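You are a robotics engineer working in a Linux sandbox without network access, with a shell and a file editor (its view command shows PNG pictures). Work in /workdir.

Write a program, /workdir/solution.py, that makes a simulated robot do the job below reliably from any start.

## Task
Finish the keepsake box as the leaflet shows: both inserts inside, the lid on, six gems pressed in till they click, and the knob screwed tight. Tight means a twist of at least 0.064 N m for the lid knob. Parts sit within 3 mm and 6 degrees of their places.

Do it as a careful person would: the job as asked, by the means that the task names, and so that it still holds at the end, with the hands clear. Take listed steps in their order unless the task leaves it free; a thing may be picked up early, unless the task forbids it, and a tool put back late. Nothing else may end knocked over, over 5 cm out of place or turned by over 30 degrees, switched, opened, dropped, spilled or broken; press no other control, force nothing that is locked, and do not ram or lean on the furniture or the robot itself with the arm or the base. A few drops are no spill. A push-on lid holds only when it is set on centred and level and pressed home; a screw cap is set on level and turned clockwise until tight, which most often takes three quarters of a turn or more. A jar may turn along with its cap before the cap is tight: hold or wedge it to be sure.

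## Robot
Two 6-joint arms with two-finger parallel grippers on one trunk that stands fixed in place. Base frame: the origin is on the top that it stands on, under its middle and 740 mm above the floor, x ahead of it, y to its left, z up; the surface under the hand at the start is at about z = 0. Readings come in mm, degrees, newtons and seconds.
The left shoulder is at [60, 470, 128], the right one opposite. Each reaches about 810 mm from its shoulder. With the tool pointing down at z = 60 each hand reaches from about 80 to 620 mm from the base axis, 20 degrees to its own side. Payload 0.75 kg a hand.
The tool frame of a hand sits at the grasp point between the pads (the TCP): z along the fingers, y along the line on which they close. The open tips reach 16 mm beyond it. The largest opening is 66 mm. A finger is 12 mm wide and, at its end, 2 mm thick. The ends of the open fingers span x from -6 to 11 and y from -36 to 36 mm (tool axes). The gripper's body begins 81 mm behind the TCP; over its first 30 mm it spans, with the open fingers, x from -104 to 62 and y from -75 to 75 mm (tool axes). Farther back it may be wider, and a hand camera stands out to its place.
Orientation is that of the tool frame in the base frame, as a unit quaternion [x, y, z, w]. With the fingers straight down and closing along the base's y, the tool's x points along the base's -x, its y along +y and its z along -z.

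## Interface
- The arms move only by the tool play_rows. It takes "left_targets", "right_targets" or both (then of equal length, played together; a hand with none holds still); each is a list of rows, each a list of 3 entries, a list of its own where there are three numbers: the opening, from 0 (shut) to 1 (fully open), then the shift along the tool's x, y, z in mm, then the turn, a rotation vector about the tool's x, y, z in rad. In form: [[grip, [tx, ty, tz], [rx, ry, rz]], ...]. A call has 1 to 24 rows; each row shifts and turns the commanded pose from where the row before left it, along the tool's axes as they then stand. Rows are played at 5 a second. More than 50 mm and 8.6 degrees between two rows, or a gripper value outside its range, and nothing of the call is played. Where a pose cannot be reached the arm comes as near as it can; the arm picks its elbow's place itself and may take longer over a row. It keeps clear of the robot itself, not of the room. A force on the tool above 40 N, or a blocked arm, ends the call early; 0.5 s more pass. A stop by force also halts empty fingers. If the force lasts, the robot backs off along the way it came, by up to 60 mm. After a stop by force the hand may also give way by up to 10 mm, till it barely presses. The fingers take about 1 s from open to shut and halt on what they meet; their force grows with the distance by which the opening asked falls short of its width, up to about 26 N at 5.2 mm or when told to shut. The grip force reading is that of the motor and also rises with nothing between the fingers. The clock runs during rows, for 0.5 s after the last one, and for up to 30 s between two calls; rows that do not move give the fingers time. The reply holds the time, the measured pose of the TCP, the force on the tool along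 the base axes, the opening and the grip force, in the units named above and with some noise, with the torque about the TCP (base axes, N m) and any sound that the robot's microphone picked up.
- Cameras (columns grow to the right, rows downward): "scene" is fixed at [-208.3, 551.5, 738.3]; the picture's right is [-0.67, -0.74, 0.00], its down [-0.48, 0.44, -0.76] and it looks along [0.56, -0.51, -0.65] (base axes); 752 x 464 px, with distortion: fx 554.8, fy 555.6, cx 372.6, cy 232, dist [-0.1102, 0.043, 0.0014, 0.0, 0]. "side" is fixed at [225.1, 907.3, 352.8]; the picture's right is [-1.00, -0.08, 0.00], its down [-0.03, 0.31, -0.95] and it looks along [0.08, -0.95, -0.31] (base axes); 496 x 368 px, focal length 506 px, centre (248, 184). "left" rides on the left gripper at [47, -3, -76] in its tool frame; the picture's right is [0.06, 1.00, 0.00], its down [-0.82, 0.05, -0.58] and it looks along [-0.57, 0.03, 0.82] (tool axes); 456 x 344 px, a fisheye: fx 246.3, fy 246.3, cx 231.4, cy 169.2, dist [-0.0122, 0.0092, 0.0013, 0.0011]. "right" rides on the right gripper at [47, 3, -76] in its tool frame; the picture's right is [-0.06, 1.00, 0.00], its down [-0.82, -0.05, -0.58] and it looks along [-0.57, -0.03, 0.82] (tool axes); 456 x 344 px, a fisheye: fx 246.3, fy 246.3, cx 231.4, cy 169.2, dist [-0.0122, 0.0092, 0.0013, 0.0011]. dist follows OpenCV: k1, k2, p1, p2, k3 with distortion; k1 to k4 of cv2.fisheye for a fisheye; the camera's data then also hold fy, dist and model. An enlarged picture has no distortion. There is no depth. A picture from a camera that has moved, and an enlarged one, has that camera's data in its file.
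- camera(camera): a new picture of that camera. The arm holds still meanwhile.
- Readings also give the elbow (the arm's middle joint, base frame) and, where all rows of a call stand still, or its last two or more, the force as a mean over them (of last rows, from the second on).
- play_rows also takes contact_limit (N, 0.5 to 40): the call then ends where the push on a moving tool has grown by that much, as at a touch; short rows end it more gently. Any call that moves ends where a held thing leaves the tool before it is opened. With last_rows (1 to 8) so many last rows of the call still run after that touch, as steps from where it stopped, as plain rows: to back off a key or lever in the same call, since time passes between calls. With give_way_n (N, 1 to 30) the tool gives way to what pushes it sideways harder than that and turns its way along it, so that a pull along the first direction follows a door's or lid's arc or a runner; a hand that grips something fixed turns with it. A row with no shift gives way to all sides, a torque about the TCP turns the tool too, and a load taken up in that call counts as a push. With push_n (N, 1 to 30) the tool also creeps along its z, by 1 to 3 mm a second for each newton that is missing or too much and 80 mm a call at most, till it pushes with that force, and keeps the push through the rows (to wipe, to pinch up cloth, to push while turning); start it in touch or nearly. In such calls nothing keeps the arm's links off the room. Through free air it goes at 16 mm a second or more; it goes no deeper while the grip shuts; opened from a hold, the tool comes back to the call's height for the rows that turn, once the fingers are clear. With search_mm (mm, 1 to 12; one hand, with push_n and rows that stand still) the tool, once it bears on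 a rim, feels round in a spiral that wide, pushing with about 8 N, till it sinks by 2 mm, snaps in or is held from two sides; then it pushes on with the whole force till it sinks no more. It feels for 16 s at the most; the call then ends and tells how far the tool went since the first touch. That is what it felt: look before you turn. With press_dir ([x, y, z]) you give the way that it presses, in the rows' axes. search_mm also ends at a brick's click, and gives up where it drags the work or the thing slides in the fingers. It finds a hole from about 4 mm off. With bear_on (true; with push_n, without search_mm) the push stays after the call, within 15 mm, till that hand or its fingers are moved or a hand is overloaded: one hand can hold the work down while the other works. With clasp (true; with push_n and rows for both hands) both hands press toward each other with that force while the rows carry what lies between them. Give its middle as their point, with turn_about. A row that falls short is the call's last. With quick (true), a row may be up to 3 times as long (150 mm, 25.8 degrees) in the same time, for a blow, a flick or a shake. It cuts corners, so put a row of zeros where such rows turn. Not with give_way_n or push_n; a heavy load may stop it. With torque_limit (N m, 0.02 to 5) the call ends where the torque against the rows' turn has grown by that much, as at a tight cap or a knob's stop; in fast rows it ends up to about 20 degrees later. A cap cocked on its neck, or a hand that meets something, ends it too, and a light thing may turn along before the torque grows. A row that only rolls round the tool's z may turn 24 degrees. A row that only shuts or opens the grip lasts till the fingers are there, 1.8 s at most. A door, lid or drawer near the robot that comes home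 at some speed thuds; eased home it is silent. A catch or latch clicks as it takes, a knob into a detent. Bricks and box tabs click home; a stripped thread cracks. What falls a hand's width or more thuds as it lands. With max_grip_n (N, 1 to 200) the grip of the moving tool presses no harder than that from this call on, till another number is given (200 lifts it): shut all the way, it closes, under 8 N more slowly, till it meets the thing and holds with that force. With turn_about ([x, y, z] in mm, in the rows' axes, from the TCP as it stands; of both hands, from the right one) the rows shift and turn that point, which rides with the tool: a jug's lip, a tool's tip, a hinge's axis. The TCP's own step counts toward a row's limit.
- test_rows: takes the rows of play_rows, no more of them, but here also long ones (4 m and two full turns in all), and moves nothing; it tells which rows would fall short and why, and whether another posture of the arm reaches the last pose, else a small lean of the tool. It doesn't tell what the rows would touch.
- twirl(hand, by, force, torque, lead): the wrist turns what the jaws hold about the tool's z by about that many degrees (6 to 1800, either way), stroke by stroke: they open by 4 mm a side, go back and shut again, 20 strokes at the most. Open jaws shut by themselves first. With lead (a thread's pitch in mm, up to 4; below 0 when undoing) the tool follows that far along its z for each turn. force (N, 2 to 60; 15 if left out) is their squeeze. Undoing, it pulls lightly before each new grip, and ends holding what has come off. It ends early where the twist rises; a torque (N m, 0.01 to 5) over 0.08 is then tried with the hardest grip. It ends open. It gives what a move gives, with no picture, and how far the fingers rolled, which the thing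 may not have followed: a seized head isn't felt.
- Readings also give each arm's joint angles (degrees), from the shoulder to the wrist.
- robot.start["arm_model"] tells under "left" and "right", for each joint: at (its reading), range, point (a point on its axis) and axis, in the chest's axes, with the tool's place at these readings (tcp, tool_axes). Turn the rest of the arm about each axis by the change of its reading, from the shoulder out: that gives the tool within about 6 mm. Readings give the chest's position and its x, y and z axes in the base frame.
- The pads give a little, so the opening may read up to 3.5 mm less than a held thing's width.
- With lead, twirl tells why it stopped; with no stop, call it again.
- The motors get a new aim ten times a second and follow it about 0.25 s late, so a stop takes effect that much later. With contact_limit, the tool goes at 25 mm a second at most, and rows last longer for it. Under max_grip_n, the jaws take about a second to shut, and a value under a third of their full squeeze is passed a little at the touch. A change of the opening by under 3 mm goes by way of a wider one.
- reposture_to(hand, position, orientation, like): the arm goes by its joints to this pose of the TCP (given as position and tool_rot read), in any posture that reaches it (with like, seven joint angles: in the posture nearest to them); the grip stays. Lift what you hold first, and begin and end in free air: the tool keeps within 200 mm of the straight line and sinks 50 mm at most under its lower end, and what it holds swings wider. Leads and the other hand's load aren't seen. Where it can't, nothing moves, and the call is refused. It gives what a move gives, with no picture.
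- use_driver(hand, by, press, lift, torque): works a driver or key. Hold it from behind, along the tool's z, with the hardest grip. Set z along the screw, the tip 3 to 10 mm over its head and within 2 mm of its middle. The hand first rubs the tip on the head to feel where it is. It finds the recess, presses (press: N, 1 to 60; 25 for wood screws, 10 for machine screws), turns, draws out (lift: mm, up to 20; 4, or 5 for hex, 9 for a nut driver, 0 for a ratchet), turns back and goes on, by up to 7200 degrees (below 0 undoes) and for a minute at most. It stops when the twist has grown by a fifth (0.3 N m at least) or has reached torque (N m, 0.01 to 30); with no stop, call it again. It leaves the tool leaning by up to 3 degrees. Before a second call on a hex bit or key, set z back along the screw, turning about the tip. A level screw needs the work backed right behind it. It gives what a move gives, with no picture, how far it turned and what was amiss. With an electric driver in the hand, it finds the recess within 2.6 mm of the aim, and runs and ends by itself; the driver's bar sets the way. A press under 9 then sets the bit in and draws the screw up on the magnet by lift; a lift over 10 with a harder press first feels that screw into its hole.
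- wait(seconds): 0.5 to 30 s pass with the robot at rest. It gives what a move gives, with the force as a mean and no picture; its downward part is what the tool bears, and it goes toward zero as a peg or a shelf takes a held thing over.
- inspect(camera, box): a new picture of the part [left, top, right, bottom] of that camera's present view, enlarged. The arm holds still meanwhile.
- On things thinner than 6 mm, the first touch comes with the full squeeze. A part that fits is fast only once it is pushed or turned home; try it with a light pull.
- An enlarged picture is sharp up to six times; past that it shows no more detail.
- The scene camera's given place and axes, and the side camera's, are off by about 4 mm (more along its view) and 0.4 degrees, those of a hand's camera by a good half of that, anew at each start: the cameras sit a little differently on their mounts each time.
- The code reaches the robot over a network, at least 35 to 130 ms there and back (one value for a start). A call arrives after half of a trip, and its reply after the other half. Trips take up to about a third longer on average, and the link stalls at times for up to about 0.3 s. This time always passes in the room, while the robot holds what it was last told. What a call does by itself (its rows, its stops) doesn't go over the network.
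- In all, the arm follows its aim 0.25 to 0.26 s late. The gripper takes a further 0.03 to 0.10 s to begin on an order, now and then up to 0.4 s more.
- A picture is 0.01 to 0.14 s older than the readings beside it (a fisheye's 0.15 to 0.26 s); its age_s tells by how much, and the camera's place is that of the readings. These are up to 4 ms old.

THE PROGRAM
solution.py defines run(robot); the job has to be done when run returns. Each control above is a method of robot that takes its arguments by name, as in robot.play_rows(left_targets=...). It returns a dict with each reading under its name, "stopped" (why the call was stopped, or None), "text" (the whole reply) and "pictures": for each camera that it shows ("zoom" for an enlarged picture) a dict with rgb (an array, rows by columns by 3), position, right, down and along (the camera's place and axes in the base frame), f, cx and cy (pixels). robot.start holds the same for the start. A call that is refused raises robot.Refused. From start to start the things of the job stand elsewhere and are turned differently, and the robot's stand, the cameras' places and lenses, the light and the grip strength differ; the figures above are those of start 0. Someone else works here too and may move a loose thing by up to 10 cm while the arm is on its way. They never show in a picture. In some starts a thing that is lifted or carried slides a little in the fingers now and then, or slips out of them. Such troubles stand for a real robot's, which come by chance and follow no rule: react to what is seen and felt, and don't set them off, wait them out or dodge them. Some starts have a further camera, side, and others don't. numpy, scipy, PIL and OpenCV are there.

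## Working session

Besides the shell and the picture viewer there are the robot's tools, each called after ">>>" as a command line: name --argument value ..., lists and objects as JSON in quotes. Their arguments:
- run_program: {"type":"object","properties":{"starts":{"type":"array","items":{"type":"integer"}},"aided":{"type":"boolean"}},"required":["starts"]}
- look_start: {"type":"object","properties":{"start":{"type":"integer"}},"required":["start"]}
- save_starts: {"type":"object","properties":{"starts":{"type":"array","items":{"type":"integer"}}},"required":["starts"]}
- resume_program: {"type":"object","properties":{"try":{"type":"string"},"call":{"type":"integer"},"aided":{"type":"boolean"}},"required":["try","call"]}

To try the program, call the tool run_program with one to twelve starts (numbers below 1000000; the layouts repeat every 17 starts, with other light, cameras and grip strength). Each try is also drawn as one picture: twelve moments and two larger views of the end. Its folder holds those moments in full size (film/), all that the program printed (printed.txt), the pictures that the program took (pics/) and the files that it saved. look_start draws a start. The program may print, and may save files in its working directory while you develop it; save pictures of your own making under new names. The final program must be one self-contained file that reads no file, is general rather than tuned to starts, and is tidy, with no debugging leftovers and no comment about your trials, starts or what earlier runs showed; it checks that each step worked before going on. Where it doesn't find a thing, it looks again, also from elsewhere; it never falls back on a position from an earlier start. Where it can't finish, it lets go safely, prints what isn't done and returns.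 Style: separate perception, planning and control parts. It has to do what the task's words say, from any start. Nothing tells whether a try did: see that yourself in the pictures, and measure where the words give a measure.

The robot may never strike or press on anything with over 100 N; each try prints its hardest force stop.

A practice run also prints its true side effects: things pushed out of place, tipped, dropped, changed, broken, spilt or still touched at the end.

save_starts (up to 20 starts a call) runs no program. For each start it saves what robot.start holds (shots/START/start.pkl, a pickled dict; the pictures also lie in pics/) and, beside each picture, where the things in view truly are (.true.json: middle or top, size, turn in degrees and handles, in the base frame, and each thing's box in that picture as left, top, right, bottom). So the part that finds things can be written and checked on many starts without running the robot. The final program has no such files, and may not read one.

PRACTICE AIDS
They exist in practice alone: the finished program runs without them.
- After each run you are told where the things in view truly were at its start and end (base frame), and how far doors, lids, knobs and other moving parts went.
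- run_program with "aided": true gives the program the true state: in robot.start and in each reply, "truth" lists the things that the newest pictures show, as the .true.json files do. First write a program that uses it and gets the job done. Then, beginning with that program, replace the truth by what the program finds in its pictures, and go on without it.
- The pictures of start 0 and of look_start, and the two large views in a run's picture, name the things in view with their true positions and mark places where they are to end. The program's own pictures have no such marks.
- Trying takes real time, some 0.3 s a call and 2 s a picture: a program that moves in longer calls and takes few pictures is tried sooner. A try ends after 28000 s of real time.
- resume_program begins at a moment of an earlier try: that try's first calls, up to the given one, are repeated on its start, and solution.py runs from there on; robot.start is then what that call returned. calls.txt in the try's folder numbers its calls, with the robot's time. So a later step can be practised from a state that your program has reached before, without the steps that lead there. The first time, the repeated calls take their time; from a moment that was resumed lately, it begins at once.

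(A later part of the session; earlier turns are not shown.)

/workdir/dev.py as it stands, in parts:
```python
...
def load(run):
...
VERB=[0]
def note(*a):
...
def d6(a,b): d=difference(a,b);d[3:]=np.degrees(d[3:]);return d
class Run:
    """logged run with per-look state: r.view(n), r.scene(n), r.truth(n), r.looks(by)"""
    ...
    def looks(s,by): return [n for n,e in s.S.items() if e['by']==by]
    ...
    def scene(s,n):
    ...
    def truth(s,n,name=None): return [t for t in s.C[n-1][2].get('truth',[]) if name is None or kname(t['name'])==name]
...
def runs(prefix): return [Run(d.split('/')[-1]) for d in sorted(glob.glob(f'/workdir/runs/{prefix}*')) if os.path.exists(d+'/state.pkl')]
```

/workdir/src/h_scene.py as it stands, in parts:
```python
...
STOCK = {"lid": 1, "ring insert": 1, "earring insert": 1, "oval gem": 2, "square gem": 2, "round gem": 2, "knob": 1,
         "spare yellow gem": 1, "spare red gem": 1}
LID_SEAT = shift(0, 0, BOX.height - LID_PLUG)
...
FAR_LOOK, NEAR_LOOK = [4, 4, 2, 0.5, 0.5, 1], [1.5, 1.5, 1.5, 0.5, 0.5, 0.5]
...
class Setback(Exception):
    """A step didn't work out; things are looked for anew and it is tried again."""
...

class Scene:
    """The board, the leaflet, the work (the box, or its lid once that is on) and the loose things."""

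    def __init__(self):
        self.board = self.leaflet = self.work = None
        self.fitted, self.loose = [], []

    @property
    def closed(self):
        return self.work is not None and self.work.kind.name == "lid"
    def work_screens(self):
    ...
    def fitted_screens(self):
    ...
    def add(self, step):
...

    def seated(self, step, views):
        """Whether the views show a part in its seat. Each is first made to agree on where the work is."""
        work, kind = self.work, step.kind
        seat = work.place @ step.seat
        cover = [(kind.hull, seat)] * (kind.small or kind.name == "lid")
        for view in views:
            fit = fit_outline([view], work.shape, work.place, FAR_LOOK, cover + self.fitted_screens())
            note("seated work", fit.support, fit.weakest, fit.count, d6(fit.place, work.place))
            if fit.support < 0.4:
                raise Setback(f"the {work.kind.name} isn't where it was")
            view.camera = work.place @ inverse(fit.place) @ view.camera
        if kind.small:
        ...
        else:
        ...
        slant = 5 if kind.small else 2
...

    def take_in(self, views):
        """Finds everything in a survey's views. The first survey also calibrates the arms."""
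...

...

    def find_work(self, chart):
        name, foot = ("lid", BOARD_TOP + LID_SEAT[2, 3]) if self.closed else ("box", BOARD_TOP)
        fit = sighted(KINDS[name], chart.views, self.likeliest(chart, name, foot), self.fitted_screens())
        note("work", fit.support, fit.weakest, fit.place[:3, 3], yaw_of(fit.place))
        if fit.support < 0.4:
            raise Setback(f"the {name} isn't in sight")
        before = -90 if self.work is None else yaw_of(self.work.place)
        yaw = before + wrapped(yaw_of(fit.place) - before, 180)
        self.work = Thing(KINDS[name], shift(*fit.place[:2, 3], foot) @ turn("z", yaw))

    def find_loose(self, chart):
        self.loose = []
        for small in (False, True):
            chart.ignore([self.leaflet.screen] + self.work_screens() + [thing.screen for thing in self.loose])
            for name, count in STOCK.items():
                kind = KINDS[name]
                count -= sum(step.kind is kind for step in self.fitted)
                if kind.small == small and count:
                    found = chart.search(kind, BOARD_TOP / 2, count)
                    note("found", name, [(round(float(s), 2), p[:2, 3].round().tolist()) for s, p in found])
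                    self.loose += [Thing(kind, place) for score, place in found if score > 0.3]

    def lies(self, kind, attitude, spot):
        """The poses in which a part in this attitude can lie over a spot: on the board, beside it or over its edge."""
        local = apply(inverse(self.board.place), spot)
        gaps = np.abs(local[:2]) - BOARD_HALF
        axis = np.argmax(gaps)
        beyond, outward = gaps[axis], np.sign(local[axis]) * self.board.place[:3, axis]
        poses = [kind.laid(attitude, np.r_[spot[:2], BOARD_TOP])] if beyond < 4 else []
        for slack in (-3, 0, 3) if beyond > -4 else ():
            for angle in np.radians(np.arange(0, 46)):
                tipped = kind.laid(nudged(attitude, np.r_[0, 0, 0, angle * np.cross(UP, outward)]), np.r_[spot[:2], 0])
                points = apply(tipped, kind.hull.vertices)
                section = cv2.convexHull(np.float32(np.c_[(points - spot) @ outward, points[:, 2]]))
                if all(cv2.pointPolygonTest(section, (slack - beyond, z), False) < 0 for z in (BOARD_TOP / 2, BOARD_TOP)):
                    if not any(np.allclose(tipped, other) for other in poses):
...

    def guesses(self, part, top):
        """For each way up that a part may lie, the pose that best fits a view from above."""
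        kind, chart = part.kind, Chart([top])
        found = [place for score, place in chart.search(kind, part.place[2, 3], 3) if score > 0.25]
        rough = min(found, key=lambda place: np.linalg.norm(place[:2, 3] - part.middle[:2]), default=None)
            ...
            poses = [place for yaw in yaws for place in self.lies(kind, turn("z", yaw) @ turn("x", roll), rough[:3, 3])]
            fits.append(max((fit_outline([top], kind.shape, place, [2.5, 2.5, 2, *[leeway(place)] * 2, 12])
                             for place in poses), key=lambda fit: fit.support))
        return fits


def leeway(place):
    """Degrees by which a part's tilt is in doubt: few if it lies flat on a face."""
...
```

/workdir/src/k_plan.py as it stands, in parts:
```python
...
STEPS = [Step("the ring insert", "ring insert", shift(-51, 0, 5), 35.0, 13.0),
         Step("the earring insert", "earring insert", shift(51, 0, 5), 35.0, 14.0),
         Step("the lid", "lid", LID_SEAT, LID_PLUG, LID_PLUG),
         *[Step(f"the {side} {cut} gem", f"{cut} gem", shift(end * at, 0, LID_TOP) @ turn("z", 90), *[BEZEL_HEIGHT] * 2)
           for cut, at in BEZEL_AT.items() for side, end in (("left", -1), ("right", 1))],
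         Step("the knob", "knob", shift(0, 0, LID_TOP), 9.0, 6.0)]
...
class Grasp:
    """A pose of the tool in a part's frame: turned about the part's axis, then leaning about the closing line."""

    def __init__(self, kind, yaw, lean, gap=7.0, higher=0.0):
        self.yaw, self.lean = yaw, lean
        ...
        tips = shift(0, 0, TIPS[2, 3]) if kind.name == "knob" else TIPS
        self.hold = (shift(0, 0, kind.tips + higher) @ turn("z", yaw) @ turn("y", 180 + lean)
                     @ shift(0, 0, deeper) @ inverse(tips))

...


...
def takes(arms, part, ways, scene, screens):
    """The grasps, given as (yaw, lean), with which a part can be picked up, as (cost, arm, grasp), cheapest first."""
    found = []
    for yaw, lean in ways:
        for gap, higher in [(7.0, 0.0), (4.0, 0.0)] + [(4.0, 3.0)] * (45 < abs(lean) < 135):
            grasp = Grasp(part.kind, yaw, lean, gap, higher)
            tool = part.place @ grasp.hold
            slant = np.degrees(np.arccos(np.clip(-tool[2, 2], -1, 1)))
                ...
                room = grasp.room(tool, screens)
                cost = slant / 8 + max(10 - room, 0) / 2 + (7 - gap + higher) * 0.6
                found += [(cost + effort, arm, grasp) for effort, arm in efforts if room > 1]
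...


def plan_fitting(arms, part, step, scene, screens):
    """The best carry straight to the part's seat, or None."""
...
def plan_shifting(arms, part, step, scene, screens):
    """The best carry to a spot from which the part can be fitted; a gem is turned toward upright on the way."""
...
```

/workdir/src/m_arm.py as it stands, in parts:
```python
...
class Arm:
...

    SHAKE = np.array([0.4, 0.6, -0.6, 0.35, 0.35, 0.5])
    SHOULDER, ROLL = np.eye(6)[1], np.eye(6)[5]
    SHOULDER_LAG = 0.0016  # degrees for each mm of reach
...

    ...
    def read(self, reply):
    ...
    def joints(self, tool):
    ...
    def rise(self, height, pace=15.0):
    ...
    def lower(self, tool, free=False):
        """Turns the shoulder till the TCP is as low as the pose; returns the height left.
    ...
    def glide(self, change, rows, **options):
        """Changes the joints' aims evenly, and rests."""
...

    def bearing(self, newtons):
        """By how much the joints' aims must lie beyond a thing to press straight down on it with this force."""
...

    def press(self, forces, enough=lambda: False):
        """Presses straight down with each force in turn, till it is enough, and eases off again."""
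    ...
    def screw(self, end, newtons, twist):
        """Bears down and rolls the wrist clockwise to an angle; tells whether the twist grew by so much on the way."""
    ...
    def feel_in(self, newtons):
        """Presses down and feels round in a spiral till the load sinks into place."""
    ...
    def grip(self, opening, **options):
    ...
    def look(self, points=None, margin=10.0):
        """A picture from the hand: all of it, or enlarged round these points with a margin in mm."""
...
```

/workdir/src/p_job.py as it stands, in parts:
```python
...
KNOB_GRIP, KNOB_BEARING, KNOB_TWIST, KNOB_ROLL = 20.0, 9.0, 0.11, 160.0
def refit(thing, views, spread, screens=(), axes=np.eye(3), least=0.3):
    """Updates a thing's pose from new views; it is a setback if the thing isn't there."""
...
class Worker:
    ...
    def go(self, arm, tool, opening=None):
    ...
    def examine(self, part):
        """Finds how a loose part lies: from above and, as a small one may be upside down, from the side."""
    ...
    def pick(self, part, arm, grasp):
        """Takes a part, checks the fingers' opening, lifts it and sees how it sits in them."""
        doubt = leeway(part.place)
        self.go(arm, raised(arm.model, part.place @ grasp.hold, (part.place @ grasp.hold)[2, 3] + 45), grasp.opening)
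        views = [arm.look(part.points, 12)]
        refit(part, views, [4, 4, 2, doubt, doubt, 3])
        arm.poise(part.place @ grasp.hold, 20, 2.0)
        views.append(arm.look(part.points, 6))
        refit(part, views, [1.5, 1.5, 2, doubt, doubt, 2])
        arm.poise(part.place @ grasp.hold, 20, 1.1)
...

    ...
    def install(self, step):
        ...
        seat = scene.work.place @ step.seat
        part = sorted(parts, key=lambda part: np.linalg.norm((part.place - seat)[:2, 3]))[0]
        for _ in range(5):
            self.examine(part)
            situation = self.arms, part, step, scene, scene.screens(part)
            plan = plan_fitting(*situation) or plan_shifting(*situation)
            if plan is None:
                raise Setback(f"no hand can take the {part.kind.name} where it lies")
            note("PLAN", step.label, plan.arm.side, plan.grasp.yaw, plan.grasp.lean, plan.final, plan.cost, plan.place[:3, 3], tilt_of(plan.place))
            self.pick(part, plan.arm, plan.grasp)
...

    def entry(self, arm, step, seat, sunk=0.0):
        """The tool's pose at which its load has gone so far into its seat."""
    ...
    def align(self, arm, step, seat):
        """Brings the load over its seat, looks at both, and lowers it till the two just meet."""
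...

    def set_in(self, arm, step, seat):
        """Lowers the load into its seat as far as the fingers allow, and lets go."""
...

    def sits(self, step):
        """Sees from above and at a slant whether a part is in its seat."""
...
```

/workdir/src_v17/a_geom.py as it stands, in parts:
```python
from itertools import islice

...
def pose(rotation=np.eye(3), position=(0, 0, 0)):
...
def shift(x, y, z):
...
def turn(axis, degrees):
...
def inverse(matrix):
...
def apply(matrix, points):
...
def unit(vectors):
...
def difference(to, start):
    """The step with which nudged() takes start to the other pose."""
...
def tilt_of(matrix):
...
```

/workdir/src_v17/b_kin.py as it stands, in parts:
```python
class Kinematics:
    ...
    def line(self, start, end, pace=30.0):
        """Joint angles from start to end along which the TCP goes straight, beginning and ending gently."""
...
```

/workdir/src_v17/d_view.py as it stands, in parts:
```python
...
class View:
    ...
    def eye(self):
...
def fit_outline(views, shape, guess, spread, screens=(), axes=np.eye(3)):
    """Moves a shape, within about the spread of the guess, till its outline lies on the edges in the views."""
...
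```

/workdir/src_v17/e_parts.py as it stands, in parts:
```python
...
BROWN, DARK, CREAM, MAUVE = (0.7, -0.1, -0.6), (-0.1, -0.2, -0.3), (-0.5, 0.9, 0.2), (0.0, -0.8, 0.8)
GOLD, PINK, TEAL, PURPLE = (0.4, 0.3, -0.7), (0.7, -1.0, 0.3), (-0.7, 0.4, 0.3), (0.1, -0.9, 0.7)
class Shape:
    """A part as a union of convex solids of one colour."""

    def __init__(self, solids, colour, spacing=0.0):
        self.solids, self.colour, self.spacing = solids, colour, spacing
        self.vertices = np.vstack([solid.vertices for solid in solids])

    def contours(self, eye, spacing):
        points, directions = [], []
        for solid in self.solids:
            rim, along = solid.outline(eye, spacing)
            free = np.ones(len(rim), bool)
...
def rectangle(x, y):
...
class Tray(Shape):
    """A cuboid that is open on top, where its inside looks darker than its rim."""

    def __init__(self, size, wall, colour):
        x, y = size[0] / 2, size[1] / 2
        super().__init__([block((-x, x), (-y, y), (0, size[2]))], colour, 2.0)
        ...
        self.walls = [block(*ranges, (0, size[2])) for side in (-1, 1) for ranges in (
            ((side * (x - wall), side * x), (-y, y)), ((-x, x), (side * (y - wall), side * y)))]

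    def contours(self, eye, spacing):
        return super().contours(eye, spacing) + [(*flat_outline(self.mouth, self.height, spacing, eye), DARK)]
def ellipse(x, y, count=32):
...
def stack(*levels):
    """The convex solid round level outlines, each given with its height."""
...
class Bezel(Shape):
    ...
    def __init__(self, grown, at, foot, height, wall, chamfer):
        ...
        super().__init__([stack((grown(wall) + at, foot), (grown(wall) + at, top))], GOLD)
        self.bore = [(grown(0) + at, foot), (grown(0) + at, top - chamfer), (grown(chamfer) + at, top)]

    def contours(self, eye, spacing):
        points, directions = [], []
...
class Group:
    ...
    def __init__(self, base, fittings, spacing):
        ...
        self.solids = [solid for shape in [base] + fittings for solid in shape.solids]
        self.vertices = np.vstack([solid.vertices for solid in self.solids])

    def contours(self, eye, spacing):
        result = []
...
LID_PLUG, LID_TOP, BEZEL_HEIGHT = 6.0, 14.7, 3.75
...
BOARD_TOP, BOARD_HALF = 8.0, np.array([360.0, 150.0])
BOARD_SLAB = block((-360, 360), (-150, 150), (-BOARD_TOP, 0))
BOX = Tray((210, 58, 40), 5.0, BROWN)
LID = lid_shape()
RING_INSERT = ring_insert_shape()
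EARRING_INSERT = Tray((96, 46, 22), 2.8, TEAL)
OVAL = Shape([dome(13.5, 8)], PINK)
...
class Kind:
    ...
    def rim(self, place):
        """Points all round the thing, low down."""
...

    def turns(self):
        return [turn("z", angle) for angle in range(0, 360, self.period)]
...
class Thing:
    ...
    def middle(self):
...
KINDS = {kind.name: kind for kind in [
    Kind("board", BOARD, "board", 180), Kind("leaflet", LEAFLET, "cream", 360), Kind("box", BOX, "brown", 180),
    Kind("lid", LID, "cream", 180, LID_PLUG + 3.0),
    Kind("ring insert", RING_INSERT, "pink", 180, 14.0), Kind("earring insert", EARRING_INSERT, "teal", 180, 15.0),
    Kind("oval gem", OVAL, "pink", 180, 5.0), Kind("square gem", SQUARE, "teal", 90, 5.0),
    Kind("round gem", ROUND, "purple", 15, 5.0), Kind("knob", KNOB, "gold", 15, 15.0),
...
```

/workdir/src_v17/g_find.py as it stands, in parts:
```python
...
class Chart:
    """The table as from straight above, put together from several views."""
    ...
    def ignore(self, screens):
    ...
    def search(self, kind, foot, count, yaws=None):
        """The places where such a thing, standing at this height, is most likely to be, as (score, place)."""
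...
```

```bash
cd /workdir; python3 - <<'E'
p='src/e_parts.py'; s=open(p).read()
s=s.replace('''    """A part as a union of convex solids of one colour."""
''','''    """A part as a union of convex solids of one colour. tops: its outlines from above with their heights, in layers."""
''')
s=s.replace('''        self.vertices = np.vstack([solid.vertices for solid in solids])

    def contours(self, eye, spacing):
        points, directions = [], []
        for solid in self.solids:''','''        self.vertices = np.vstack([solid.vertices for solid in solids])
        self.tops = [(solid.vertices[:, :2], solid.vertices[:, 2].max()) for solid in solids]

    def contours(self, eye, spacing):
        points, directions = [], []
        for solid in self.solids:''')
s=s.replace('''    def __init__(self, size, wall, colour):
        x, y = size[0] / 2, size[1] / 2''','''    def __init__(self, size, wall, colour, dividers):
        x, y = size[0] / 2, size[1] / 2''')
s=s.replace('''            ((side * (x - wall), side * x), (-y, y)), ((-x, x), (side * (y - wall), side * y)))]
''','''            ((side * (x - wall), side * x), (-y, y)), ((-x, x), (side * (y - wall), side * y)))]
        self.tops += [(self.mouth, wall)] + [(rectangle(span, (wall - y, y - wall)), top) for span, top in dividers]
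''')
s=s.replace('''(grown(chamfer) + at, top)]
''','''(grown(chamfer) + at, top)]
        self.tops += [(grown(chamfer / 2) + at, foot)]
''')
s=s.replace('''        self.vertices = np.vstack([solid.vertices for solid in self.solids])
''','''        self.vertices = np.vstack([solid.vertices for solid in self.solids])
        self.tops = [top for shape in [base] + fittings for top in shape.tops]
''')
s=s.replace("BOX = Tray((210, 58, 40), 5.0, BROWN)","BOX = Tray((210, 58, 40), 5.0, BROWN, [((-2, 2), 30)])")
s=s.replace("EARRING_INSERT = Tray((96, 46, 22), 2.8, TEAL)","EARRING_INSERT = Tray((96, 46, 22), 2.8, TEAL, [((-17, -15), 20), ((15, 17), 20)])")
s=s.replace('''    def turns(self):''','''    @cached_property
    def skin(self):
        """Points all over a small thing's surface, or over a large one's underside, taken from its middle."""
        if self.small:
            ways = unit(np.random.default_rng(0).normal(size=(300, 3)))
            rates = np.maximum(ways @ self.hull.planes[:, :3].T, 1e-9)
            lengths = (-(self.hull.planes @ np.r_[self.middle, 1]) / rates).min(axis=1)
            return np.vstack([ways * lengths[:, None], self.hull.vertices - self.middle])
        x, y = (np.linspace(-half, half, int(half / 1.6)) for half in self.size[:2] / 2 - 5.5 * (self.name == "lid"))
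        return np.stack(np.meshgrid(x, y, -self.size[2] / 2), -1).reshape(-1, 3)

    def turns(self):''')
open(p,'w').write(s)
p='src/a_geom.py'; s=open(p).read()
s=s.replace("from itertools import islice","from functools import cached_property\nfrom itertools import islice")
open(p,'w').write(s)
E
cat > t43.py <<'E'
from dev import *
import time
class Relief:
    """The heights of the table and of all that a part may come to rest on."""
    CELL = 0.5
    def __init__(self, things, spot, radius):
        self.corner, count = spot[:2] - radius, int(2 * radius / self.CELL)
        self.heights = np.zeros((count, count), np.float32)
        for tops, place in things:
            for corners, top in tops:
                points = apply(place, np.c_[corners, np.full(len(corners), top)])
                outline = cv2.convexHull(np.rint((points[:, 1::-1] - self.corner[::-1]) / self.CELL * 8).astype(np.int32))
                cv2.fillConvexPoly(self.heights, outline, float(points[0, 2]), shift=3)
    def rest(self, skin, attitude, spot):
        lean = np.zeros(2)
        for step in np.radians([9, 3, 1, 0.33]):
            leans = lean + step * np.mgrid[-3:4, -3:4].reshape(2, -1).T
            turns = Rotation.from_rotvec(np.c_[leans, np.zeros(len(leans))]).as_matrix() @ attitude[:3, :3]
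            points = skin @ turns.transpose(0, 2, 1)
            cells = np.rint((points[..., :2] + spot[:2] - self.corner) / self.CELL).astype(int)
            heights = (self.heights[cells[..., 0], cells[..., 1]] - points[..., 2]).max(axis=1)
            best = np.argmin(heights + np.linalg.norm(leans, axis=1))
            lean = leans[best]
        return pose(turns[best], np.r_[spot[:2], heights[best]])
def lies2(self,kind,attitude,spot):
    things=[([(BOARD_SLAB.vertices[:, :2], 0)], self.board.place), (self.work.shape.tops, self.work.place)]
    things+=[(step.kind.shape.tops, self.work.place @ step.seat) for step in self.fitted if step.kind.small == self.closed]
    relief=Relief(things,spot,np.linalg.norm(kind.size)/2+8);poses=[]
    for offset in [(0,0),*(3.0*ellipse(1,1,8))]:
        place=relief.rest(kind.skin,attitude,spot[:2]+offset)@shift(*-kind.middle)
        if not any(np.linalg.norm(difference(place,o)[2:]*[1,*[kind.size[0]/2]*3])<1.5 for o in poses): poses.append(place)
    return poses
if __name__=='__main__':
  r=Run('018_start58');sc=r.scene(97)
  def f(P): return [(apply(p,k.middle).round(1).tolist(),round(tilt_of(p),1)) for p in P]
  for st in STEPS[1:3]:
    k=st.kind;seat=sc.work.place@st.seat;t=time.time();print(k.name,f(lies2(sc,k,pose(seat[:3,:3]),seat[:3,3])),time.time()-t)
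  for nm in ('oval gem','square gem','knob','earring insert'):
    k=KINDS[nm]
    for d in (-20,-2,2,5,8,20):
      for roll in (0,180,90) if k.small else (0,):
        spot=apply(sc.board.place,(0,150+d,0));A=turn('z',30)@turn('x',roll);t=time.time()
        a=lies2(sc,k,A,spot);t=time.time()-t
        if roll==0 or d in(-20,5): print(nm,d,roll,'new',[(round(apply(p,k.middle)[2],1),round(tilt_of(p))) for p in a],'old',[(round(apply(p,k.middle)[2],1),round(tilt_of(p))) for p in sc.lies(k,A,spot)],'%.2f'%t)
  sc.add(STEPS[2])
  for st in STEPS[3::2]:
    k=st.kind;seat=sc.work.place@st.seat;print(k.name,f(lies2(sc,k,pose(seat[:3,:3]),seat[:3,3])))
E
python3 t43.py | sed 's/np.float64//g; s/, /,/g'
```

```text
earring insert [([323.4,34.7,24.0],(0.0)),([326.4,34.7,27.1],(8.0)),([325.6,36.8,30.5],(7.2)),([323.4,37.7,31.1],(8.7)),([321.3,36.8,31.3],(8.8)),([320.4,34.7,27.5],(9.0)),([321.3,32.6,30.6],(7.8)),([323.4,31.7,30.6],(8.0)),([325.6,32.6,30.1],(7.1))] 0.02382183074951172
lid [([323.5,85.7,47.2],(0.0)),([326.5,85.7,52.4],(13.3)),([325.7,87.8,52.1],(14.2)),([323.5,88.7,47.7],(5.7)),([321.4,87.8,52.2],(13.0)),([320.5,85.7,52.4],(13.3)),([321.4,83.6,55.0],(9.6)),([323.5,82.7,46.6],(14.0)),([325.7,83.6,51.6],(14.1))] 0.04510974884033203
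oval gem -20 0 new [((14.4),0)] old [((14.4),0)] 0.03
oval gem -20 180 new [((14.4),180)] old [((14.4),180)] 0.03
oval gem -20 90 new [((16.0),90)] old [((16.0),90)] 0.03
oval gem -2 0 new [((14.4),0)] old [((14.4),0)] 0.02
oval gem 2 0 new [((14.2),7),((14.4),0),((12.9),28),((12.1),38)] old [((14.4),0),((12.3),38)] 0.03
oval gem 5 0 new [((12.1),38),((14.2),7),((13.8),15),((11.3),30)] old [((11.2),28),((12.3),38)] 0.03
oval gem 5 180 new [((12.3),152),((14.1),169),((13.8),162),((10.0),144),((9.9),148)] old [((9.7),145)] 0.03
oval gem 5 90 new [((13.8),77),((15.6),88),((15.1),86),((12.0),74),((10.5),90)] old [((11.6),71)] 0.03
oval gem 8 0 new [((11.0),27),((12.1),38),((11.7),32),((10.7),23)] old [((10.5),23),((11.2),28),((12.3),38)] 0.03
oval gem 20 0 new [((6.4),0)] old [((6.4),0)] 0.03
square gem -20 0 new [((14.5),0)] old [((14.5),0)] 0.02
square gem -20 180 new [((14.5),180)] old [((14.5),180)] 0.01
square gem -20 90 new [((16.0),90)] old [((16.0),90)] 0.01
square gem -2 0 new [((14.5),0)] old [((14.5),0)] 0.01
square gem 2 0 new [((14.3),9),((13.2),26)] old [((14.5),0)] 0.01
square gem 5 0 new [((12.3),36),((14.3),9),((13.9),21),((10.7),30)] old [((10.8),32)] 0.02
square gem 5 180 new [((12.2),149),((14.2),170),((10.0),144),((9.0),137)] old [] 0.02
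square gem 5 90 new [((13.4),83),((15.3),93),((10.9),100),((8.3),124)] old [((11.7),70)] 0.02
square gem 8 0 new [((10.7),30),((12.3),36),((6.9),3)] old [((6.5),0),((10.8),32)] 0.02
square gem 20 0 new [((6.5),0)] old [((6.5),0)] 0.02
knob -20 0 new [((22.5),0)] old [((22.5),0)] 0.02
knob -20 180 new [((22.5),180)] old [((22.5),180)] 0.02
knob -20 90 new [((18.7),78)] old [((19.8),90)] 0.02
knob -2 0 new [((22.5),0),((19.5),32)] old [((22.5),0)] 0.02
knob 2 0 new [((19.3),29),((22.5),0),((17.4),41),((16.9),29)] old [((22.5),0)] 0.02
knob 5 0 new [((16.9),29),((19.3),29),((17.8),44),((16.1),16)] old [] 0.02
knob 5 180 new [((21.5),166),((22.3),173),((17.7),144),((15.7),124)] old [] 0.02
knob 5 90 new [((16.7),60),((18.0),68),((17.7),66),((14.9),54)] old [] 0.02
knob 8 0 new [((15.7),11),((16.9),29),((16.1),41),((14.5),0)] old [((14.5),0)] 0.02
knob 20 0 new [((14.5),0)] old [((14.5),0)] 0.02
earring insert -20 0 new [((19.0),0)] old [((19.0),0)] 0.02
earring insert -2 0 new [((19.0),0)] old [((19.0),0),((19.2),9),((20.0),10),((20.9),11)] 0.02
earring insert 2 0 new [((18.8),7),((19.0),0)] old [((19.0),0),((19.2),9),((20.0),10)] 0.02
earring insert 5 0 new [((18.4),8)] old [((18.3),8),((19.2),9)] 0.02
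earring insert 8 0 new [((18.0),8)] old [((18.3),8),((19.2),9)] 0.02
earring insert 20 0 new [((16.8),6)] old [((17.4),7)] 0.02
oval gem [([323.6,121.9,63.1],(0.0)),([326.6,121.9,65.4],(10.6)),([325.7,124.0,66.1],(13.6)),([323.6,124.9,65.7],(23.2)),([321.5,124.0,65.9],(15.0)),([320.6,121.9,65.4],(10.7)),([321.5,119.8,66.1],(20.3)),([323.6,118.9,65.5],(22.8))]
square gem [([323.7,148.0,63.2],(0.0)),([326.7,148.0,65.3],(16.3)),([325.8,150.1,65.9],(15.8)),([323.7,151.0,65.0],(14.7)),([321.5,150.1,65.7],(16.1)),([320.7,148.0,65.3],(14.8)),([323.7,145.0,65.2],(16.0)),([325.8,145.9,65.4],(13.9))]
round gem [([323.7,173.1,63.1],(0.0)),([326.7,173.1,65.2],(21.0)),([323.7,176.1,65.4],(23.5)),([321.6,175.2,65.2],(20.8)),([320.7,173.1,65.3],(23.1)),([321.6,171.0,65.5],(25.3)),([323.7,170.1,65.4],(23.8)),([325.8,171.0,65.2],(20.4))]
knob [([323.5,85.7,71.2],(0.0))]
```

```bash
cd /workdir; python3 - <<'E'
p='src/e_parts.py'; s=open(p).read()
a=s.index('    @cached_property\n    def skin'); b=s.index('    def turns(self)')
s=s[:a]+'''    @cached_property
    def skin(self):
        """Points on the thing's surface, taken from its middle: of a large one, on its underside and low on its sides."""
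        if self.small:
            ways = unit(np.random.default_rng(0).normal(size=(300, 3)))
            rates = np.maximum(ways @ self.hull.planes[:, :3].T, 1e-9)
            lengths = (-(self.hull.planes @ np.r_[self.middle, 1]) / rates).min(axis=1)
            return np.vstack([ways * lengths[:, None], self.hull.vertices - self.middle])
        layers = [(5.5, 0), (2.5, LID_PLUG), (0, LID_PLUG)] if self.name == "lid" else [(0, 0), (0, 7), (0, 14)]
        grids = [np.meshgrid(*[np.linspace(-half, half, int(half / 1.6)) for half in self.high[:2] - inset], z)
                 for inset, z in layers]
        return np.vstack([np.stack(grid, -1).reshape(-1, 3) for grid in grids]) - self.middle

'''+s[b:]
open(p,'w').write(s)

p='src/h_scene.py'; s=open(p).read()
s=s.replace('''class Scene:
''','''class Relief:
    """The heights, round a spot, of all that a part may come to rest on: level things given as (tops, pose)."""

    CELL = 0.5

    def __init__(self, things, spot, radius):
        self.corner, count = spot[:2] - radius, int(2 * radius / self.CELL)
        self.heights = np.zeros((count, count), np.float32)
        for tops, place in things:
            for corners, top in tops:
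                cells = (apply(place, np.c_[corners, np.zeros(len(corners))])[:, :2] - self.corner) / self.CELL
                outline = cv2.convexHull(np.rint(8 * cells[:, ::-1]).astype(np.int32))
                cv2.fillConvexPoly(self.heights, outline, float(place[2, 3] + top), shift=3)

    def rest(self, kind, attitude, spot):
        """The pose, leaning out of the attitude as need be, in which a part's middle is lowest over a spot."""
        lean = np.zeros(2)
        for step in np.radians([9, 3, 1, 0.33]):
            leans = lean + step * np.mgrid[-3:4, -3:4].reshape(2, -1).T
            turns = Rotation.from_rotvec(np.c_[leans, np.zeros(len(leans))]).as_matrix() @ attitude[:3, :3]
            points = kind.skin @ turns.transpose(0, 2, 1)
            cells = np.rint((points[..., :2] + spot - self.corner) / self.CELL).astype(int)
            heights = (self.heights[cells[..., 0], cells[..., 1]] - points[..., 2]).max(axis=1)
            best = np.argmin(heights + np.linalg.norm(leans, axis=1))
            lean = leans[best]
        return pose(turns[best], np.r_[spot, heights[best]]) @ shift(*-kind.middle)


class Scene:
''')
a=s.index('    def lies('); b=s.index('    def guesses(')
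s=s[:a]+'''    def lies(self, kind, attitude, spot):
        """The different poses in which a part in about this attitude can rest on a spot or a few mm from it."""
        work, poses = self.work, []
        things = [([(BOARD_SLAB.vertices[:, :2], 0)], self.board.place), (work.shape.tops, work.place)]
        things += [(step.kind.shape.tops, work.place @ step.seat) for step in self.fitted if step.kind.small == self.closed]
        relief, levers = Relief(things, spot, np.linalg.norm(kind.size) / 2 + 8), [1, *[kind.size[0] / 2] * 3]
        for offset in [(0, 0), *ellipse(3, 3, 8)]:
            place = relief.rest(kind, attitude, spot[:2] + offset)
            if all(np.linalg.norm(difference(place, other)[2:] * levers) > 2 for other in poses):
                poses.append(place)
        return poses

'''+s[b:]
open(p,'w').write(s)
E
cat > t43.py <<'E'
from dev import *
import time
r=Run('018_start58');sc=r.scene(97)
def f(P): return [(apply(p,k.middle).round(0).astype(int).tolist(),round(tilt_of(p),1)) for p in P]
for st in STEPS[1:3]:
    k=st.kind;seat=sc.work.place@st.seat;t=time.time();print(k.name,f(sc.lies(k,pose(seat[:3,:3]),seat[:3,3])),time.time()-t)
E
python3 t43.py | sed 's/np.float64//g; s/, /,/g'
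```

```text
earring insert [([323,35,24],(0.0)),([326,35,44],(40.0)),([326,37,51],(9.9)),([323,38,37],(15.7)),([321,37,54],(15.4)),([320,35,44],(40.0)),([321,33,56],(13.0)),([323,32,41],(21.3)),([326,33,55],(11.3))] 0.06312203407287598
lid [([324,86,51],(0.0)),([327,86,55],(6.7)),([326,88,57],(0.0)),([324,89,54],(1.7)),([321,86,55],(6.7)),([324,83,54],(1.7))] 0.1450214385986328
```

```bash
cd /workdir; cat > t44.py <<'E'
from dev import *
def tie(views,thing,spread,screens):
    out=[]
    for view in views:
        fit=fit_outline([view],thing.shape,thing.place,spread,screens);view.camera=thing.place@inverse(fit.place)@view.camera;out.append(fit)
    return out
for r in runs('018'):
    L=r.looks('sits')
    for a,b in zip(L[::2],L[1::2]):
        sc=r.scene(a);step=STEPS[len(sc.fitted)];V=[r.view(a),r.view(b)];k=step.kind;seat=sc.work.place@step.seat
        T=[t for t in r.truth(b,k.name)];B=r.truth(b,'box')
        if not T or not B: continue
        if np.linalg.norm(np.array(B[0]['centre'][:2])-sc.work.place[:2,3])>15: continue
        tr='z%d t%d'%(T[0]['centre'][2],T[0]['tilt'])
        if k.name=='lid':
            if T[0]['centre'][2]<40: continue
            lid=Thing(k,seat);F=tie(V,lid,[4,4,3,2,2,1],[])
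            res=[]
            for rel in [np.eye(4),shift(0,2,-6),shift(0,-2,-6),shift(2,0,-3)@turn('y',1.7),shift(0,2,-3)@turn('x',6),shift(0,-2,-3)@turn('x',-6)]:
                f=fit_outline(V,BOX,sc.work.place@rel,[.7,.7,.7,.3,.3,.3],[(LID.solids[0],seat)]);res.append(f.support)
            f=fit_outline(V,BOX,sc.work.place,[2,2,3,.5,.5,.5],[(LID.solids[0],seat)])
            print(r.name[-2:],a,'lid',tr,np.array([x.support for x in F]),[d6(x.place,seat)[2:5].round(1).tolist() for x in F],'box',np.array(res),'%.2f'%f.support,f.count,d6(f.place,sc.work.place)[:3])
        else:
            F=tie(V,sc.work,FAR_LOOK,[]);walls=[(w,sc.work.place) for w in BOX.walls]
            H=[seat]+[p for p in sc.lies(k,pose(seat[:3,:3]),seat[:3,3]) if p[2,3]>seat[2,3]+5 and abs(d6(p,seat)[3:]).max()<30]
            fits=[fit_outline(V,k.shape,p,[2,2,2,2,2,1.5],walls) for p in H]
            print(r.name[-2:],a,k.name[:4],tr,np.array([x.support for x in fits]),fits[0].count)
E
python3 t44.py
```

```text
51 53 ring z26 t0 [0.54 0.34 0.45 0.23 0.41] 145
51 83 ring z26 t0 [0.48 0.21 0.34 0.21 0.35 0.39] 188
51 113 earr z37 t15 [0.3  0.83 0.41 0.29 0.25 0.32] 278
51 148 lid z54 t0 [0.83 0.92] [[0.6, -0.2, 1.3], [2.3, 0.3, 0.3]] box [0.52 0.29 0.07 0.34 0.53 0.27] 0.52 108 [ 0.36 -0.64  0.38]
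52 51 ring z26 t0 [0.53 0.41 0.42 0.32 0.43 0.5 ] 106
52 94 earr z25 t0 [0.76 0.49 0.25 0.44 0.37] 280
52 132 lid z54 t0 [0.9  0.93] [[0.7, 0.4, 0.9], [0.6, 0.9, 0.5]] box [0.8  0.78 0.05 0.68 0.43 0.79] 0.80 111 [ 0.13 -0.42  0.07]
54 59 ring z26 t0 [0.55 0.2  0.4  0.33 0.3 ] 151
54 88 ring z26 t0 [0.58 0.2  0.42 0.27 0.38 0.25] 127
54 124 earr z25 t0 [0.67 0.28 0.4  0.35 0.23 0.41 0.32] 207
54 161 lid z54 t0 [0.83 0.93] [[-0.8, -0.1, 0.7], [2.0, 0.1, -0.3]] box [0.99 0.45 0.11 0.68 0.5  0.51] 0.99 125 [-0.78 -0.21  0.23]
55 51 ring z26 t0 [0.5  0.33 0.44 0.2  0.31] 147
55 81 ring z26 t0 [0.62 0.22 0.36 0.27 0.33] 149
55 111 ring z26 t0 [0.51 0.2  0.35 0.23 0.43] 147
55 141 ring z26 t0 [0.64 0.27 0.42 0.21 0.38 0.43 0.25] 152
55 172 ring z26 t0 [0.62 0.3  0.36 0.27 0.44] 150
57 50 ring z26 t0 [0.6  0.34 0.36 0.19 0.43 0.43 0.4 ] 131
57 81 earr z25 t0 [0.67 0.39 0.22 0.23 0.38 0.28] 204
57 120 lid z54 t0 [0.9  0.94] [[1.7, 0.1, 0.9], [2.2, 0.3, 0.7]] box [0.89 0.87 0.05 0.78 0.51 0.9 ] 0.89 113 [ 0.24 -0.16  0.34]
58 58 ring z26 t0 [0.38 0.36 0.41 0.22 0.1 ] 175
58 95 earr z41 t21 [0.44 0.27 0.37 0.3  0.33 0.79 0.34] 262
58 125 earr z41 t21 [0.36 0.35 0.29 0.75 0.29] 272
59 59 ring z26 t0 [0.43 0.47 0.5  0.24 0.35 0.31 0.43] 119
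59 99 earr z25 t0 [0.76 0.39 0.42 0.39 0.21 0.37 0.31] 279
59 133 lid z54 t0 [0.89 0.92] [[2.0, -0.2, 0.9], [0.8, -0.0, 0.6]] box [0.64 0.62 0.03 0.54 0.38 0.65] 0.63 140 [ 0.09 -0.38 -0.03]
60 61 ring z26 t0 [0.54 0.39 0.57 0.22 0.32 0.22] 128
60 100 earr z25 t0 [0.73 0.35 0.47 0.4  0.2  0.4  0.32] 344
60 143 lid z54 t0 [0.8  0.92] [[0.9, 0.3, -0.0], [1.5, -0.1, 0.5]] box [0.39 0.32 0.08 0.25 0.34 0.32] 0.49 153 [ 0.63 -0.7   0.55]
62 57 ring z26 t0 [0.5  0.43 0.43 0.25 0.48] 116
62 89 earr z25 t0 [0.72 0.33 0.43 0.33 0.26 0.44 0.23] 304
62 130 lid z54 t0 [0.93 0.95] [[2.0, -0.2, 2.4], [1.1, -0.2, 0.6]] box [0.97 0.89 0.04 0.67 0.93 0.8 ] 0.97 116 [ 0.42 -0.53  0.76]
64 59 ring z26 t0 [0.38 0.31 0.44 0.22 0.23] 145
64 120 ring z26 t0 [0.48 0.2  0.37 0.29 0.26] 148
64 158 earr z25 t0 [0.49 0.38 0.22 0.34 0.28] 187
64 196 lid z54 t0 [0.9  0.88] [[2.0, 0.7, 0.6], [1.2, 0.3, -0.2]] box [0.86 0.07 0.5  0.75 0.51 0.56] 0.87 113 [ 0.3  -0.47 -0.82]
65 51 ring z26 t0 [0.45 0.34 0.41 0.22 0.44] 146
65 83 earr z25 t0 [0.77 0.37 0.22 0.38 0.32] 287
65 118 lid z54 t0 [0.83 0.95] [[2.3, -0.7, 1.4], [4.2, 0.1, 0.4]] box [0.66 0.39 0.08 0.43 0.67 0.39] 0.67 133 [ 0.36 -0.11  0.39]
67 53 ring z26 t0 [0.45 0.32 0.37 0.17 0.38] 161
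67 85 earr z25 t0 [0.7  0.34 0.34 0.31 0.22 0.35 0.2 ] 269
67 120 lid z54 t0 [0.89 0.94] [[2.4, 0.6, 0.7], [1.6, 0.9, 0.4]] box [0.7  0.66 0.05 0.63 0.38 0.63] 0.72 111 [ 0.11 -0.61 -0.14]
```

```bash
cd /workdir; python3 - <<'E'
p='src/h_scene.py'; s=open(p).read()
a=s.index('    def seated('); b=s.index('    def take_in(')
s=s[:a]+'''    def rims(self):
        """What stands up from the work, and may hide some of a part that is in it or on it."""
        solids = [bezel.solids[0] for bezel in LID.fittings] if self.closed else BOX.walls
        return [(solid, self.work.place) for solid in solids] + self.fitted_screens()

    def over_work(self, place):
        return (np.abs(apply(inverse(self.work.place), place[:3, 3])[:2]) < self.work.kind.high[:2] + 3).all()

    def seated(self, step, views):
        """Whether the views show a part in its seat, rather than absent or caught on the rim."""
        work, kind = self.work, step.kind
        if kind.name == "lid":
            return self.lid_seated(views)
        cover = [(kind.hull, work.place @ step.seat)] * kind.small + self.fitted_screens()
        if tie(views, work, FAR_LOOK, cover) < 0.4:
            raise Setback(f"the {work.kind.name} isn't where it was")
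        seat, rims = work.place @ step.seat, self.rims()
        caught = [place for place in self.lies(kind, pose(seat[:3, :3]), seat[:3, 3])
                  if place[2, 3] > seat[2, 3] + step.entry / 4 and tilt_of(place) < 30]
        fits = [fit_outline(views, kind.shape, place, [2, 2, 2, 2, 2, 1.5], rims) for place in [seat] + caught]
        note("seated", kind.name, np.array([fit.support for fit in fits]), fits[0].count, d6(fits[0].place, seat))
        return fits[0].support > max(0.25, max(fit.support for fit in fits) - 0.17)

    def lid_seated(self, views):
        """Whether the views show the lid level, with the box right under it."""
        box = self.work
        lid = Thing(KINDS["lid"], box.place @ LID_SEAT)
        if tie(views, lid, [4, 4, 3, 2, 2, 1], []) < 0.55:
            return False
        box.place = lid.place @ inverse(LID_SEAT)
        fit = fit_outline(views, BOX, box.place, [2, 2, 3, 0.5, 0.5, 0.5], [(LID.solids[0], lid.place)])
        note("seated lid", fit.support, fit.count, d6(fit.place, box.place), tilt_of(lid.place))
        return fit.support > 0.3 and np.linalg.norm((fit.place - box.place)[:3, 3]) < 1.9 and tilt_of(lid.place) < 4.5

'''+s[b:]
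s=s.replace('''class Relief:''','''def tie(views, thing, spread, screens):
    """Puts a thing where the first view shows it and makes all cameras agree with that; returns the least support."""
    fits = [fit_outline([view], thing.shape, thing.place, spread, screens) for view in views]
    note("tie", np.array([fit.support for fit in fits]), *[d6(fit.place, thing.place)[:3] for fit in fits])
    support = min((fit.support for fit in fits), default=0)
    if support > 0.4:
        thing.place = fits[0].place
        for view, fit in zip(views, fits):
            view.camera = thing.place @ inverse(fit.place) @ view.camera
    return support


class Relief:''')
s=s.replace("self.fitted, self.loose = [], []","self.fitted, self.loose, self.awkward = [], [], []")
s=s.replace('''    def find_work(self, chart):
        name, foot = ("lid", BOARD_TOP + LID_SEAT[2, 3]) if self.closed else ("box", BOARD_TOP)
''','''    def find_work(self, chart):
        """Finds the box, or its lid; a box that a loose lid hides is taken to be under that."""
        top = BOARD_TOP + LID_SEAT[2, 3]
        if self.work and not self.closed:
            if any(score > 0.4 and self.over_work(place) for score, place in chart.search(KINDS["lid"], top, 1)):
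                return
        name, foot = ("lid", top) if self.closed else ("box", BOARD_TOP)
''')
a=s.index('    def find_loose('); b=s.index('    def lies(')
s=s[:a]+'''    def find_loose(self, chart):
        """Finds the large things and then the small ones: on the table and, if that is their turn, on the work."""
        self.loose = []
        for small in (False, True):
            wanted = {KINDS[name]: count - sum(step.kind.name == name for step in self.fitted)
                      for name, count in STOCK.items() if KINDS[name].small == small}
            others, found = [self.leaflet.screen] + [thing.screen for thing in self.loose], []
            levels = [(BOARD_TOP / 2, self.work_screens())]
            levels += [(self.work.place[2, 3] + (LID_TOP if small else 28), self.fitted_screens())] * (small == self.closed)
            for foot, screens in levels:
                chart.ignore(others + screens)
                found += [(score, Thing(kind, place)) for kind, count in wanted.items() if count
                          for score, place in chart.search(kind, foot, count + 2)
                          if score > 0.3 and self.over_work(place) == (foot > BOARD_TOP)]
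            for score, thing in sorted(found, key=lambda find: -find[0] / (1 + self.mishaps(find[1]))):
                if wanted[thing.kind] and all(np.linalg.norm((thing.middle - other.middle)[:2]) > 12 for other in self.loose):
                    wanted[thing.kind] -= 1
                    self.loose.append(thing)
                    note("found", thing.kind.name, float(score), thing.place[:3, 3].round())

    def mishaps(self, thing):
        """How often a part could not be made out, or taken, about where this one lies."""
        return sum(kind is thing.kind and np.linalg.norm((spot - thing.middle)[:2]) < 20 for kind, spot in self.awkward)

'''+s[b:]
s=s.replace("[2.5, 2.5, 2, *[leeway(place)] * 2, 12])\n","[2.5, 2.5, 2, *[leeway(place)] * 2, 12], rims)\n")
s=s.replace("        kind, chart = part.kind, Chart([top])\n","        kind, chart, rims = part.kind, Chart([top]), self.rims()\n")
open(p,'w').write(s)

p='src/k_plan.py'; s=open(p).read()
s=s.replace('''    """A pose of the tool in a part's frame: turned about the part's axis, then leaning about the closing line."""

    def __init__(self, kind, yaw, lean, gap=7.0, higher=0.0):''','''    """A pose of the tool in a part's frame: turned about the part's axis, then leaning about the closing line."""

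    def __init__(self, kind, yaw, lean, gap=7.0, higher=0.0, along=0.0):''')
s=s.replace("self.hold = (shift(0, 0, kind.tips + higher)","self.hold = (shift(along, 0, kind.tips + higher)")
s=s.replace('''    found = []
    for yaw, lean in ways:
        for gap, higher in [(7.0, 0.0), (4.0, 0.0)] + [(4.0, 3.0)] * (45 < abs(lean) < 135):
            grasp = Grasp(part.kind, yaw, lean, gap, higher)
''','''    found, manners = [], [(7.0, 0.0, 0.0), (4.0, 0.0, 0.0), (4.0, 2.5, 0.0)]
    if not part.kind.small and scene.over_work(part.place):
        manners += [(4.0, 2.5, -34.0), (4.0, 2.5, 34.0)]
    for yaw, lean in ways:
        for gap, higher, along in manners:
            grasp = Grasp(part.kind, yaw, lean, gap, higher, along)
''')
s=s.replace("(7 - gap + higher) * 0.6","(7 - gap + higher) * 0.6 + abs(along) / 10")
open(p,'w').write(s)

p='src/m_arm.py'; s=open(p).read()
s=s.replace('''    def bearing(self''','''    def slide(self, tool):
        """Moves by a few mm to a pose, or against what is in the way; each joint is led by what its friction takes."""
        goal = self.joints(tool)
        self.glide(goal + self.FRICTION * np.tanh((goal - self.q) / 0.2) - self.aim, 5)
        note("slid", d6(self.tool, tool))
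        for _ in range(3):
            if np.linalg.norm((self.tool - tool)[:2, 3]) > 1.5:
                self.glide(0.8 * (goal - self.q), 3)
                note("slid", d6(self.tool, tool))

    def bearing(self''')
s=s.replace('''    SHOULDER, ROLL''','''    FRICTION = np.array([0.25, 0.6, 0.45, 0.2, 0.2, 0.2])
    SHOULDER, ROLL''')
open(p,'w').write(s)

p='src/p_job.py'; s=open(p).read()
a=s.index('    def set_in('); b=s.index('    def sits(')
s=s[:a]+'''    def sink(self, arm, home, enough):
        """Lowers the load toward a pose. If it stays higher than is enough, it feels round for the way in."""
        if arm.lower(shift(0, 0, -2) @ home) - 2 > enough:
            note("down", d6(arm.tool, home))
            arm.feel_in(10)
        note("sunk", d6(arm.tool, home))
        if (arm.tool - home)[2, 3] > max(enough, 4.2):
            raise Setback(f"the {arm.load.part.kind.name} doesn't go in")

    def set_in(self, arm, step, seat):
        """Lowers the load into its seat as far as the fingers allow, and lets go."""
        name = step.kind.name
        if name.endswith("insert"):
            self.set_in_insert(arm, step, seat)
        else:
            self.align(arm, step, seat)
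            home = self.entry(arm, step, seat, step.depth)
            if step.gem:
                arm.lower(shift(0, 0, -2) @ home)
                note("down", d6(arm.tool, home))
            elif name == "lid":
                self.sink(arm, home, 2.0)
                arm.press([10, 20])
            else:
                self.sink(arm, home, 3.3)
                arm.screw(KNOB_ROLL, KNOB_BEARING, KNOB_TWIST)
        arm.grip(arm.width + 8)
        arm.rise(40)

    def set_in_insert(self, arm, step, seat):
        """An insert goes in over the low divider, well clear of the end wall, and then slides up to that wall."""
        inward, outward = (shift(mm * np.sign(seat[0, 3]), 0, 0) @ seat for mm in (-4, 3))
        self.align(arm, step, inward)
        self.sink(arm, self.entry(arm, step, inward, 6), 3.3)
        arm.slide(self.entry(arm, step, outward, 8))
        arm.lower(self.entry(arm, step, outward, step.depth), free=True)
        note("down", d6(arm.tool, self.entry(arm, step, outward, step.depth)))

'''+s[b:]
s=s.replace('''        part = sorted(parts, key=lambda part: np.linalg.norm((part.place - seat)[:2, 3]))[0]
        for _ in range(5):
            self.examine(part)
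            situation = self.arms, part, step, scene, scene.screens(part)
            plan = plan_fitting(*situation) or plan_shifting(*situation)
            if plan is None:
                raise Setback(f"no hand can take the {part.kind.name} where it lies")
''','''        part = min(parts, key=lambda part: (scene.mishaps(part), np.linalg.norm((part.place - seat)[:2, 3])))
        for _ in range(5):
            scene.awkward.append((part.kind, part.middle))
            self.examine(part)
            situation = self.arms, part, step, scene, scene.screens(part)
            plan = plan_fitting(*situation) or plan_shifting(*situation)
            if plan is None:
                raise Setback(f"no hand can take the {part.kind.name} where it lies")
            scene.awkward.pop()
''')
s=s.replace('''        views = [arm.look(part.points, 12)]
        refit(part, views, [4, 4, 2, doubt, doubt, 3])''','''        views = [arm.look(part.points, 12)]
        refit(part, views, [4, 4, 2, doubt, doubt, 3], rims)''')
s=s.replace("refit(part, views, [1.5, 1.5, 2, doubt, doubt, 2])","refit(part, views, [1.5, 1.5, 2, doubt, doubt, 2], rims)")
s=s.replace("        doubt = leeway(part.place)\n        self.go","        doubt, rims = leeway(part.place), self.scene.rims()\n        self.go")
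open(p,'w').write(s)
E
cat > t45.py <<'E'
from dev import *
import time
R=runs('018');VERB[0]=0
for r in R:
    L=r.looks('sits');o=[]
    for a,b in zip(L[::2],L[1::2]):
        sc=r.scene(a);step=STEPS[len(sc.fitted)]
        T=r.truth(b,step.kind.name)
        try: res=sc.seated(step,[r.view(a),r.view(b)])
        except Setback as e: res='SB'
        o.append('%s z%s:%s'%(step.kind.name[:4],T and int(T[0]['centre'][2]),res))
        if len(sc.fitted)==0 and a==L[0]:
            for st in STEPS[1:3]:
                sc=r.scene(a)
                try: o.append('[empty %s:%s]'%(st.kind.name[:3],sc.seated(st,[r.view(a),r.view(b)])))
                except Setback: o.append('[SB]')
    print(r.name[-2:],*o)
VERB[0]=1
for nm,k in (('018_start58',1),('018_start51',2),('018_start59',2),('018_start55',1),('018_start62',0)):
    r=Run(nm);S=r.looks('survey');groups=np.split(S,np.where(np.diff(S)>12)[0]+1);g=groups[k if k<len(groups) else -1][:10]
    sc=r.scene(g[0]) if k else r.scene(r.looks('examine')[0]);t=time.time();print(nm,g,len(sc.fitted));sc.take_in([r.view(n) for n in g]);print(time.time()-t)
E
python3 t45.py 2>&1 | sed 's/  */ /g' | awk '/# found/{printf "%s;", substr($0,10); next}{print}'
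```

```text
Traceback (most recent call last):
 File "/workdir/t45.py", line 9, in <module>
 try: res=sc.seated(step,[r.view(a),r.view(b)])
 ~~~~~~~~~^^^^^^^^^^^^^^^^^^^^^^^^^^^^
 File "/workdir/src/h_scene.py", line 121, in seated
 cover = [(kind.hull, work.place @ step.seat)] * kind.small + self.fitted_screens()
 ~~~~~~~~~~~~~~~~~~~~~~~~~~~~~~~~~~~~~~^~~~~~~~~~~~
TypeError: can't multiply sequence by non-int of type 'numpy.bool'
```

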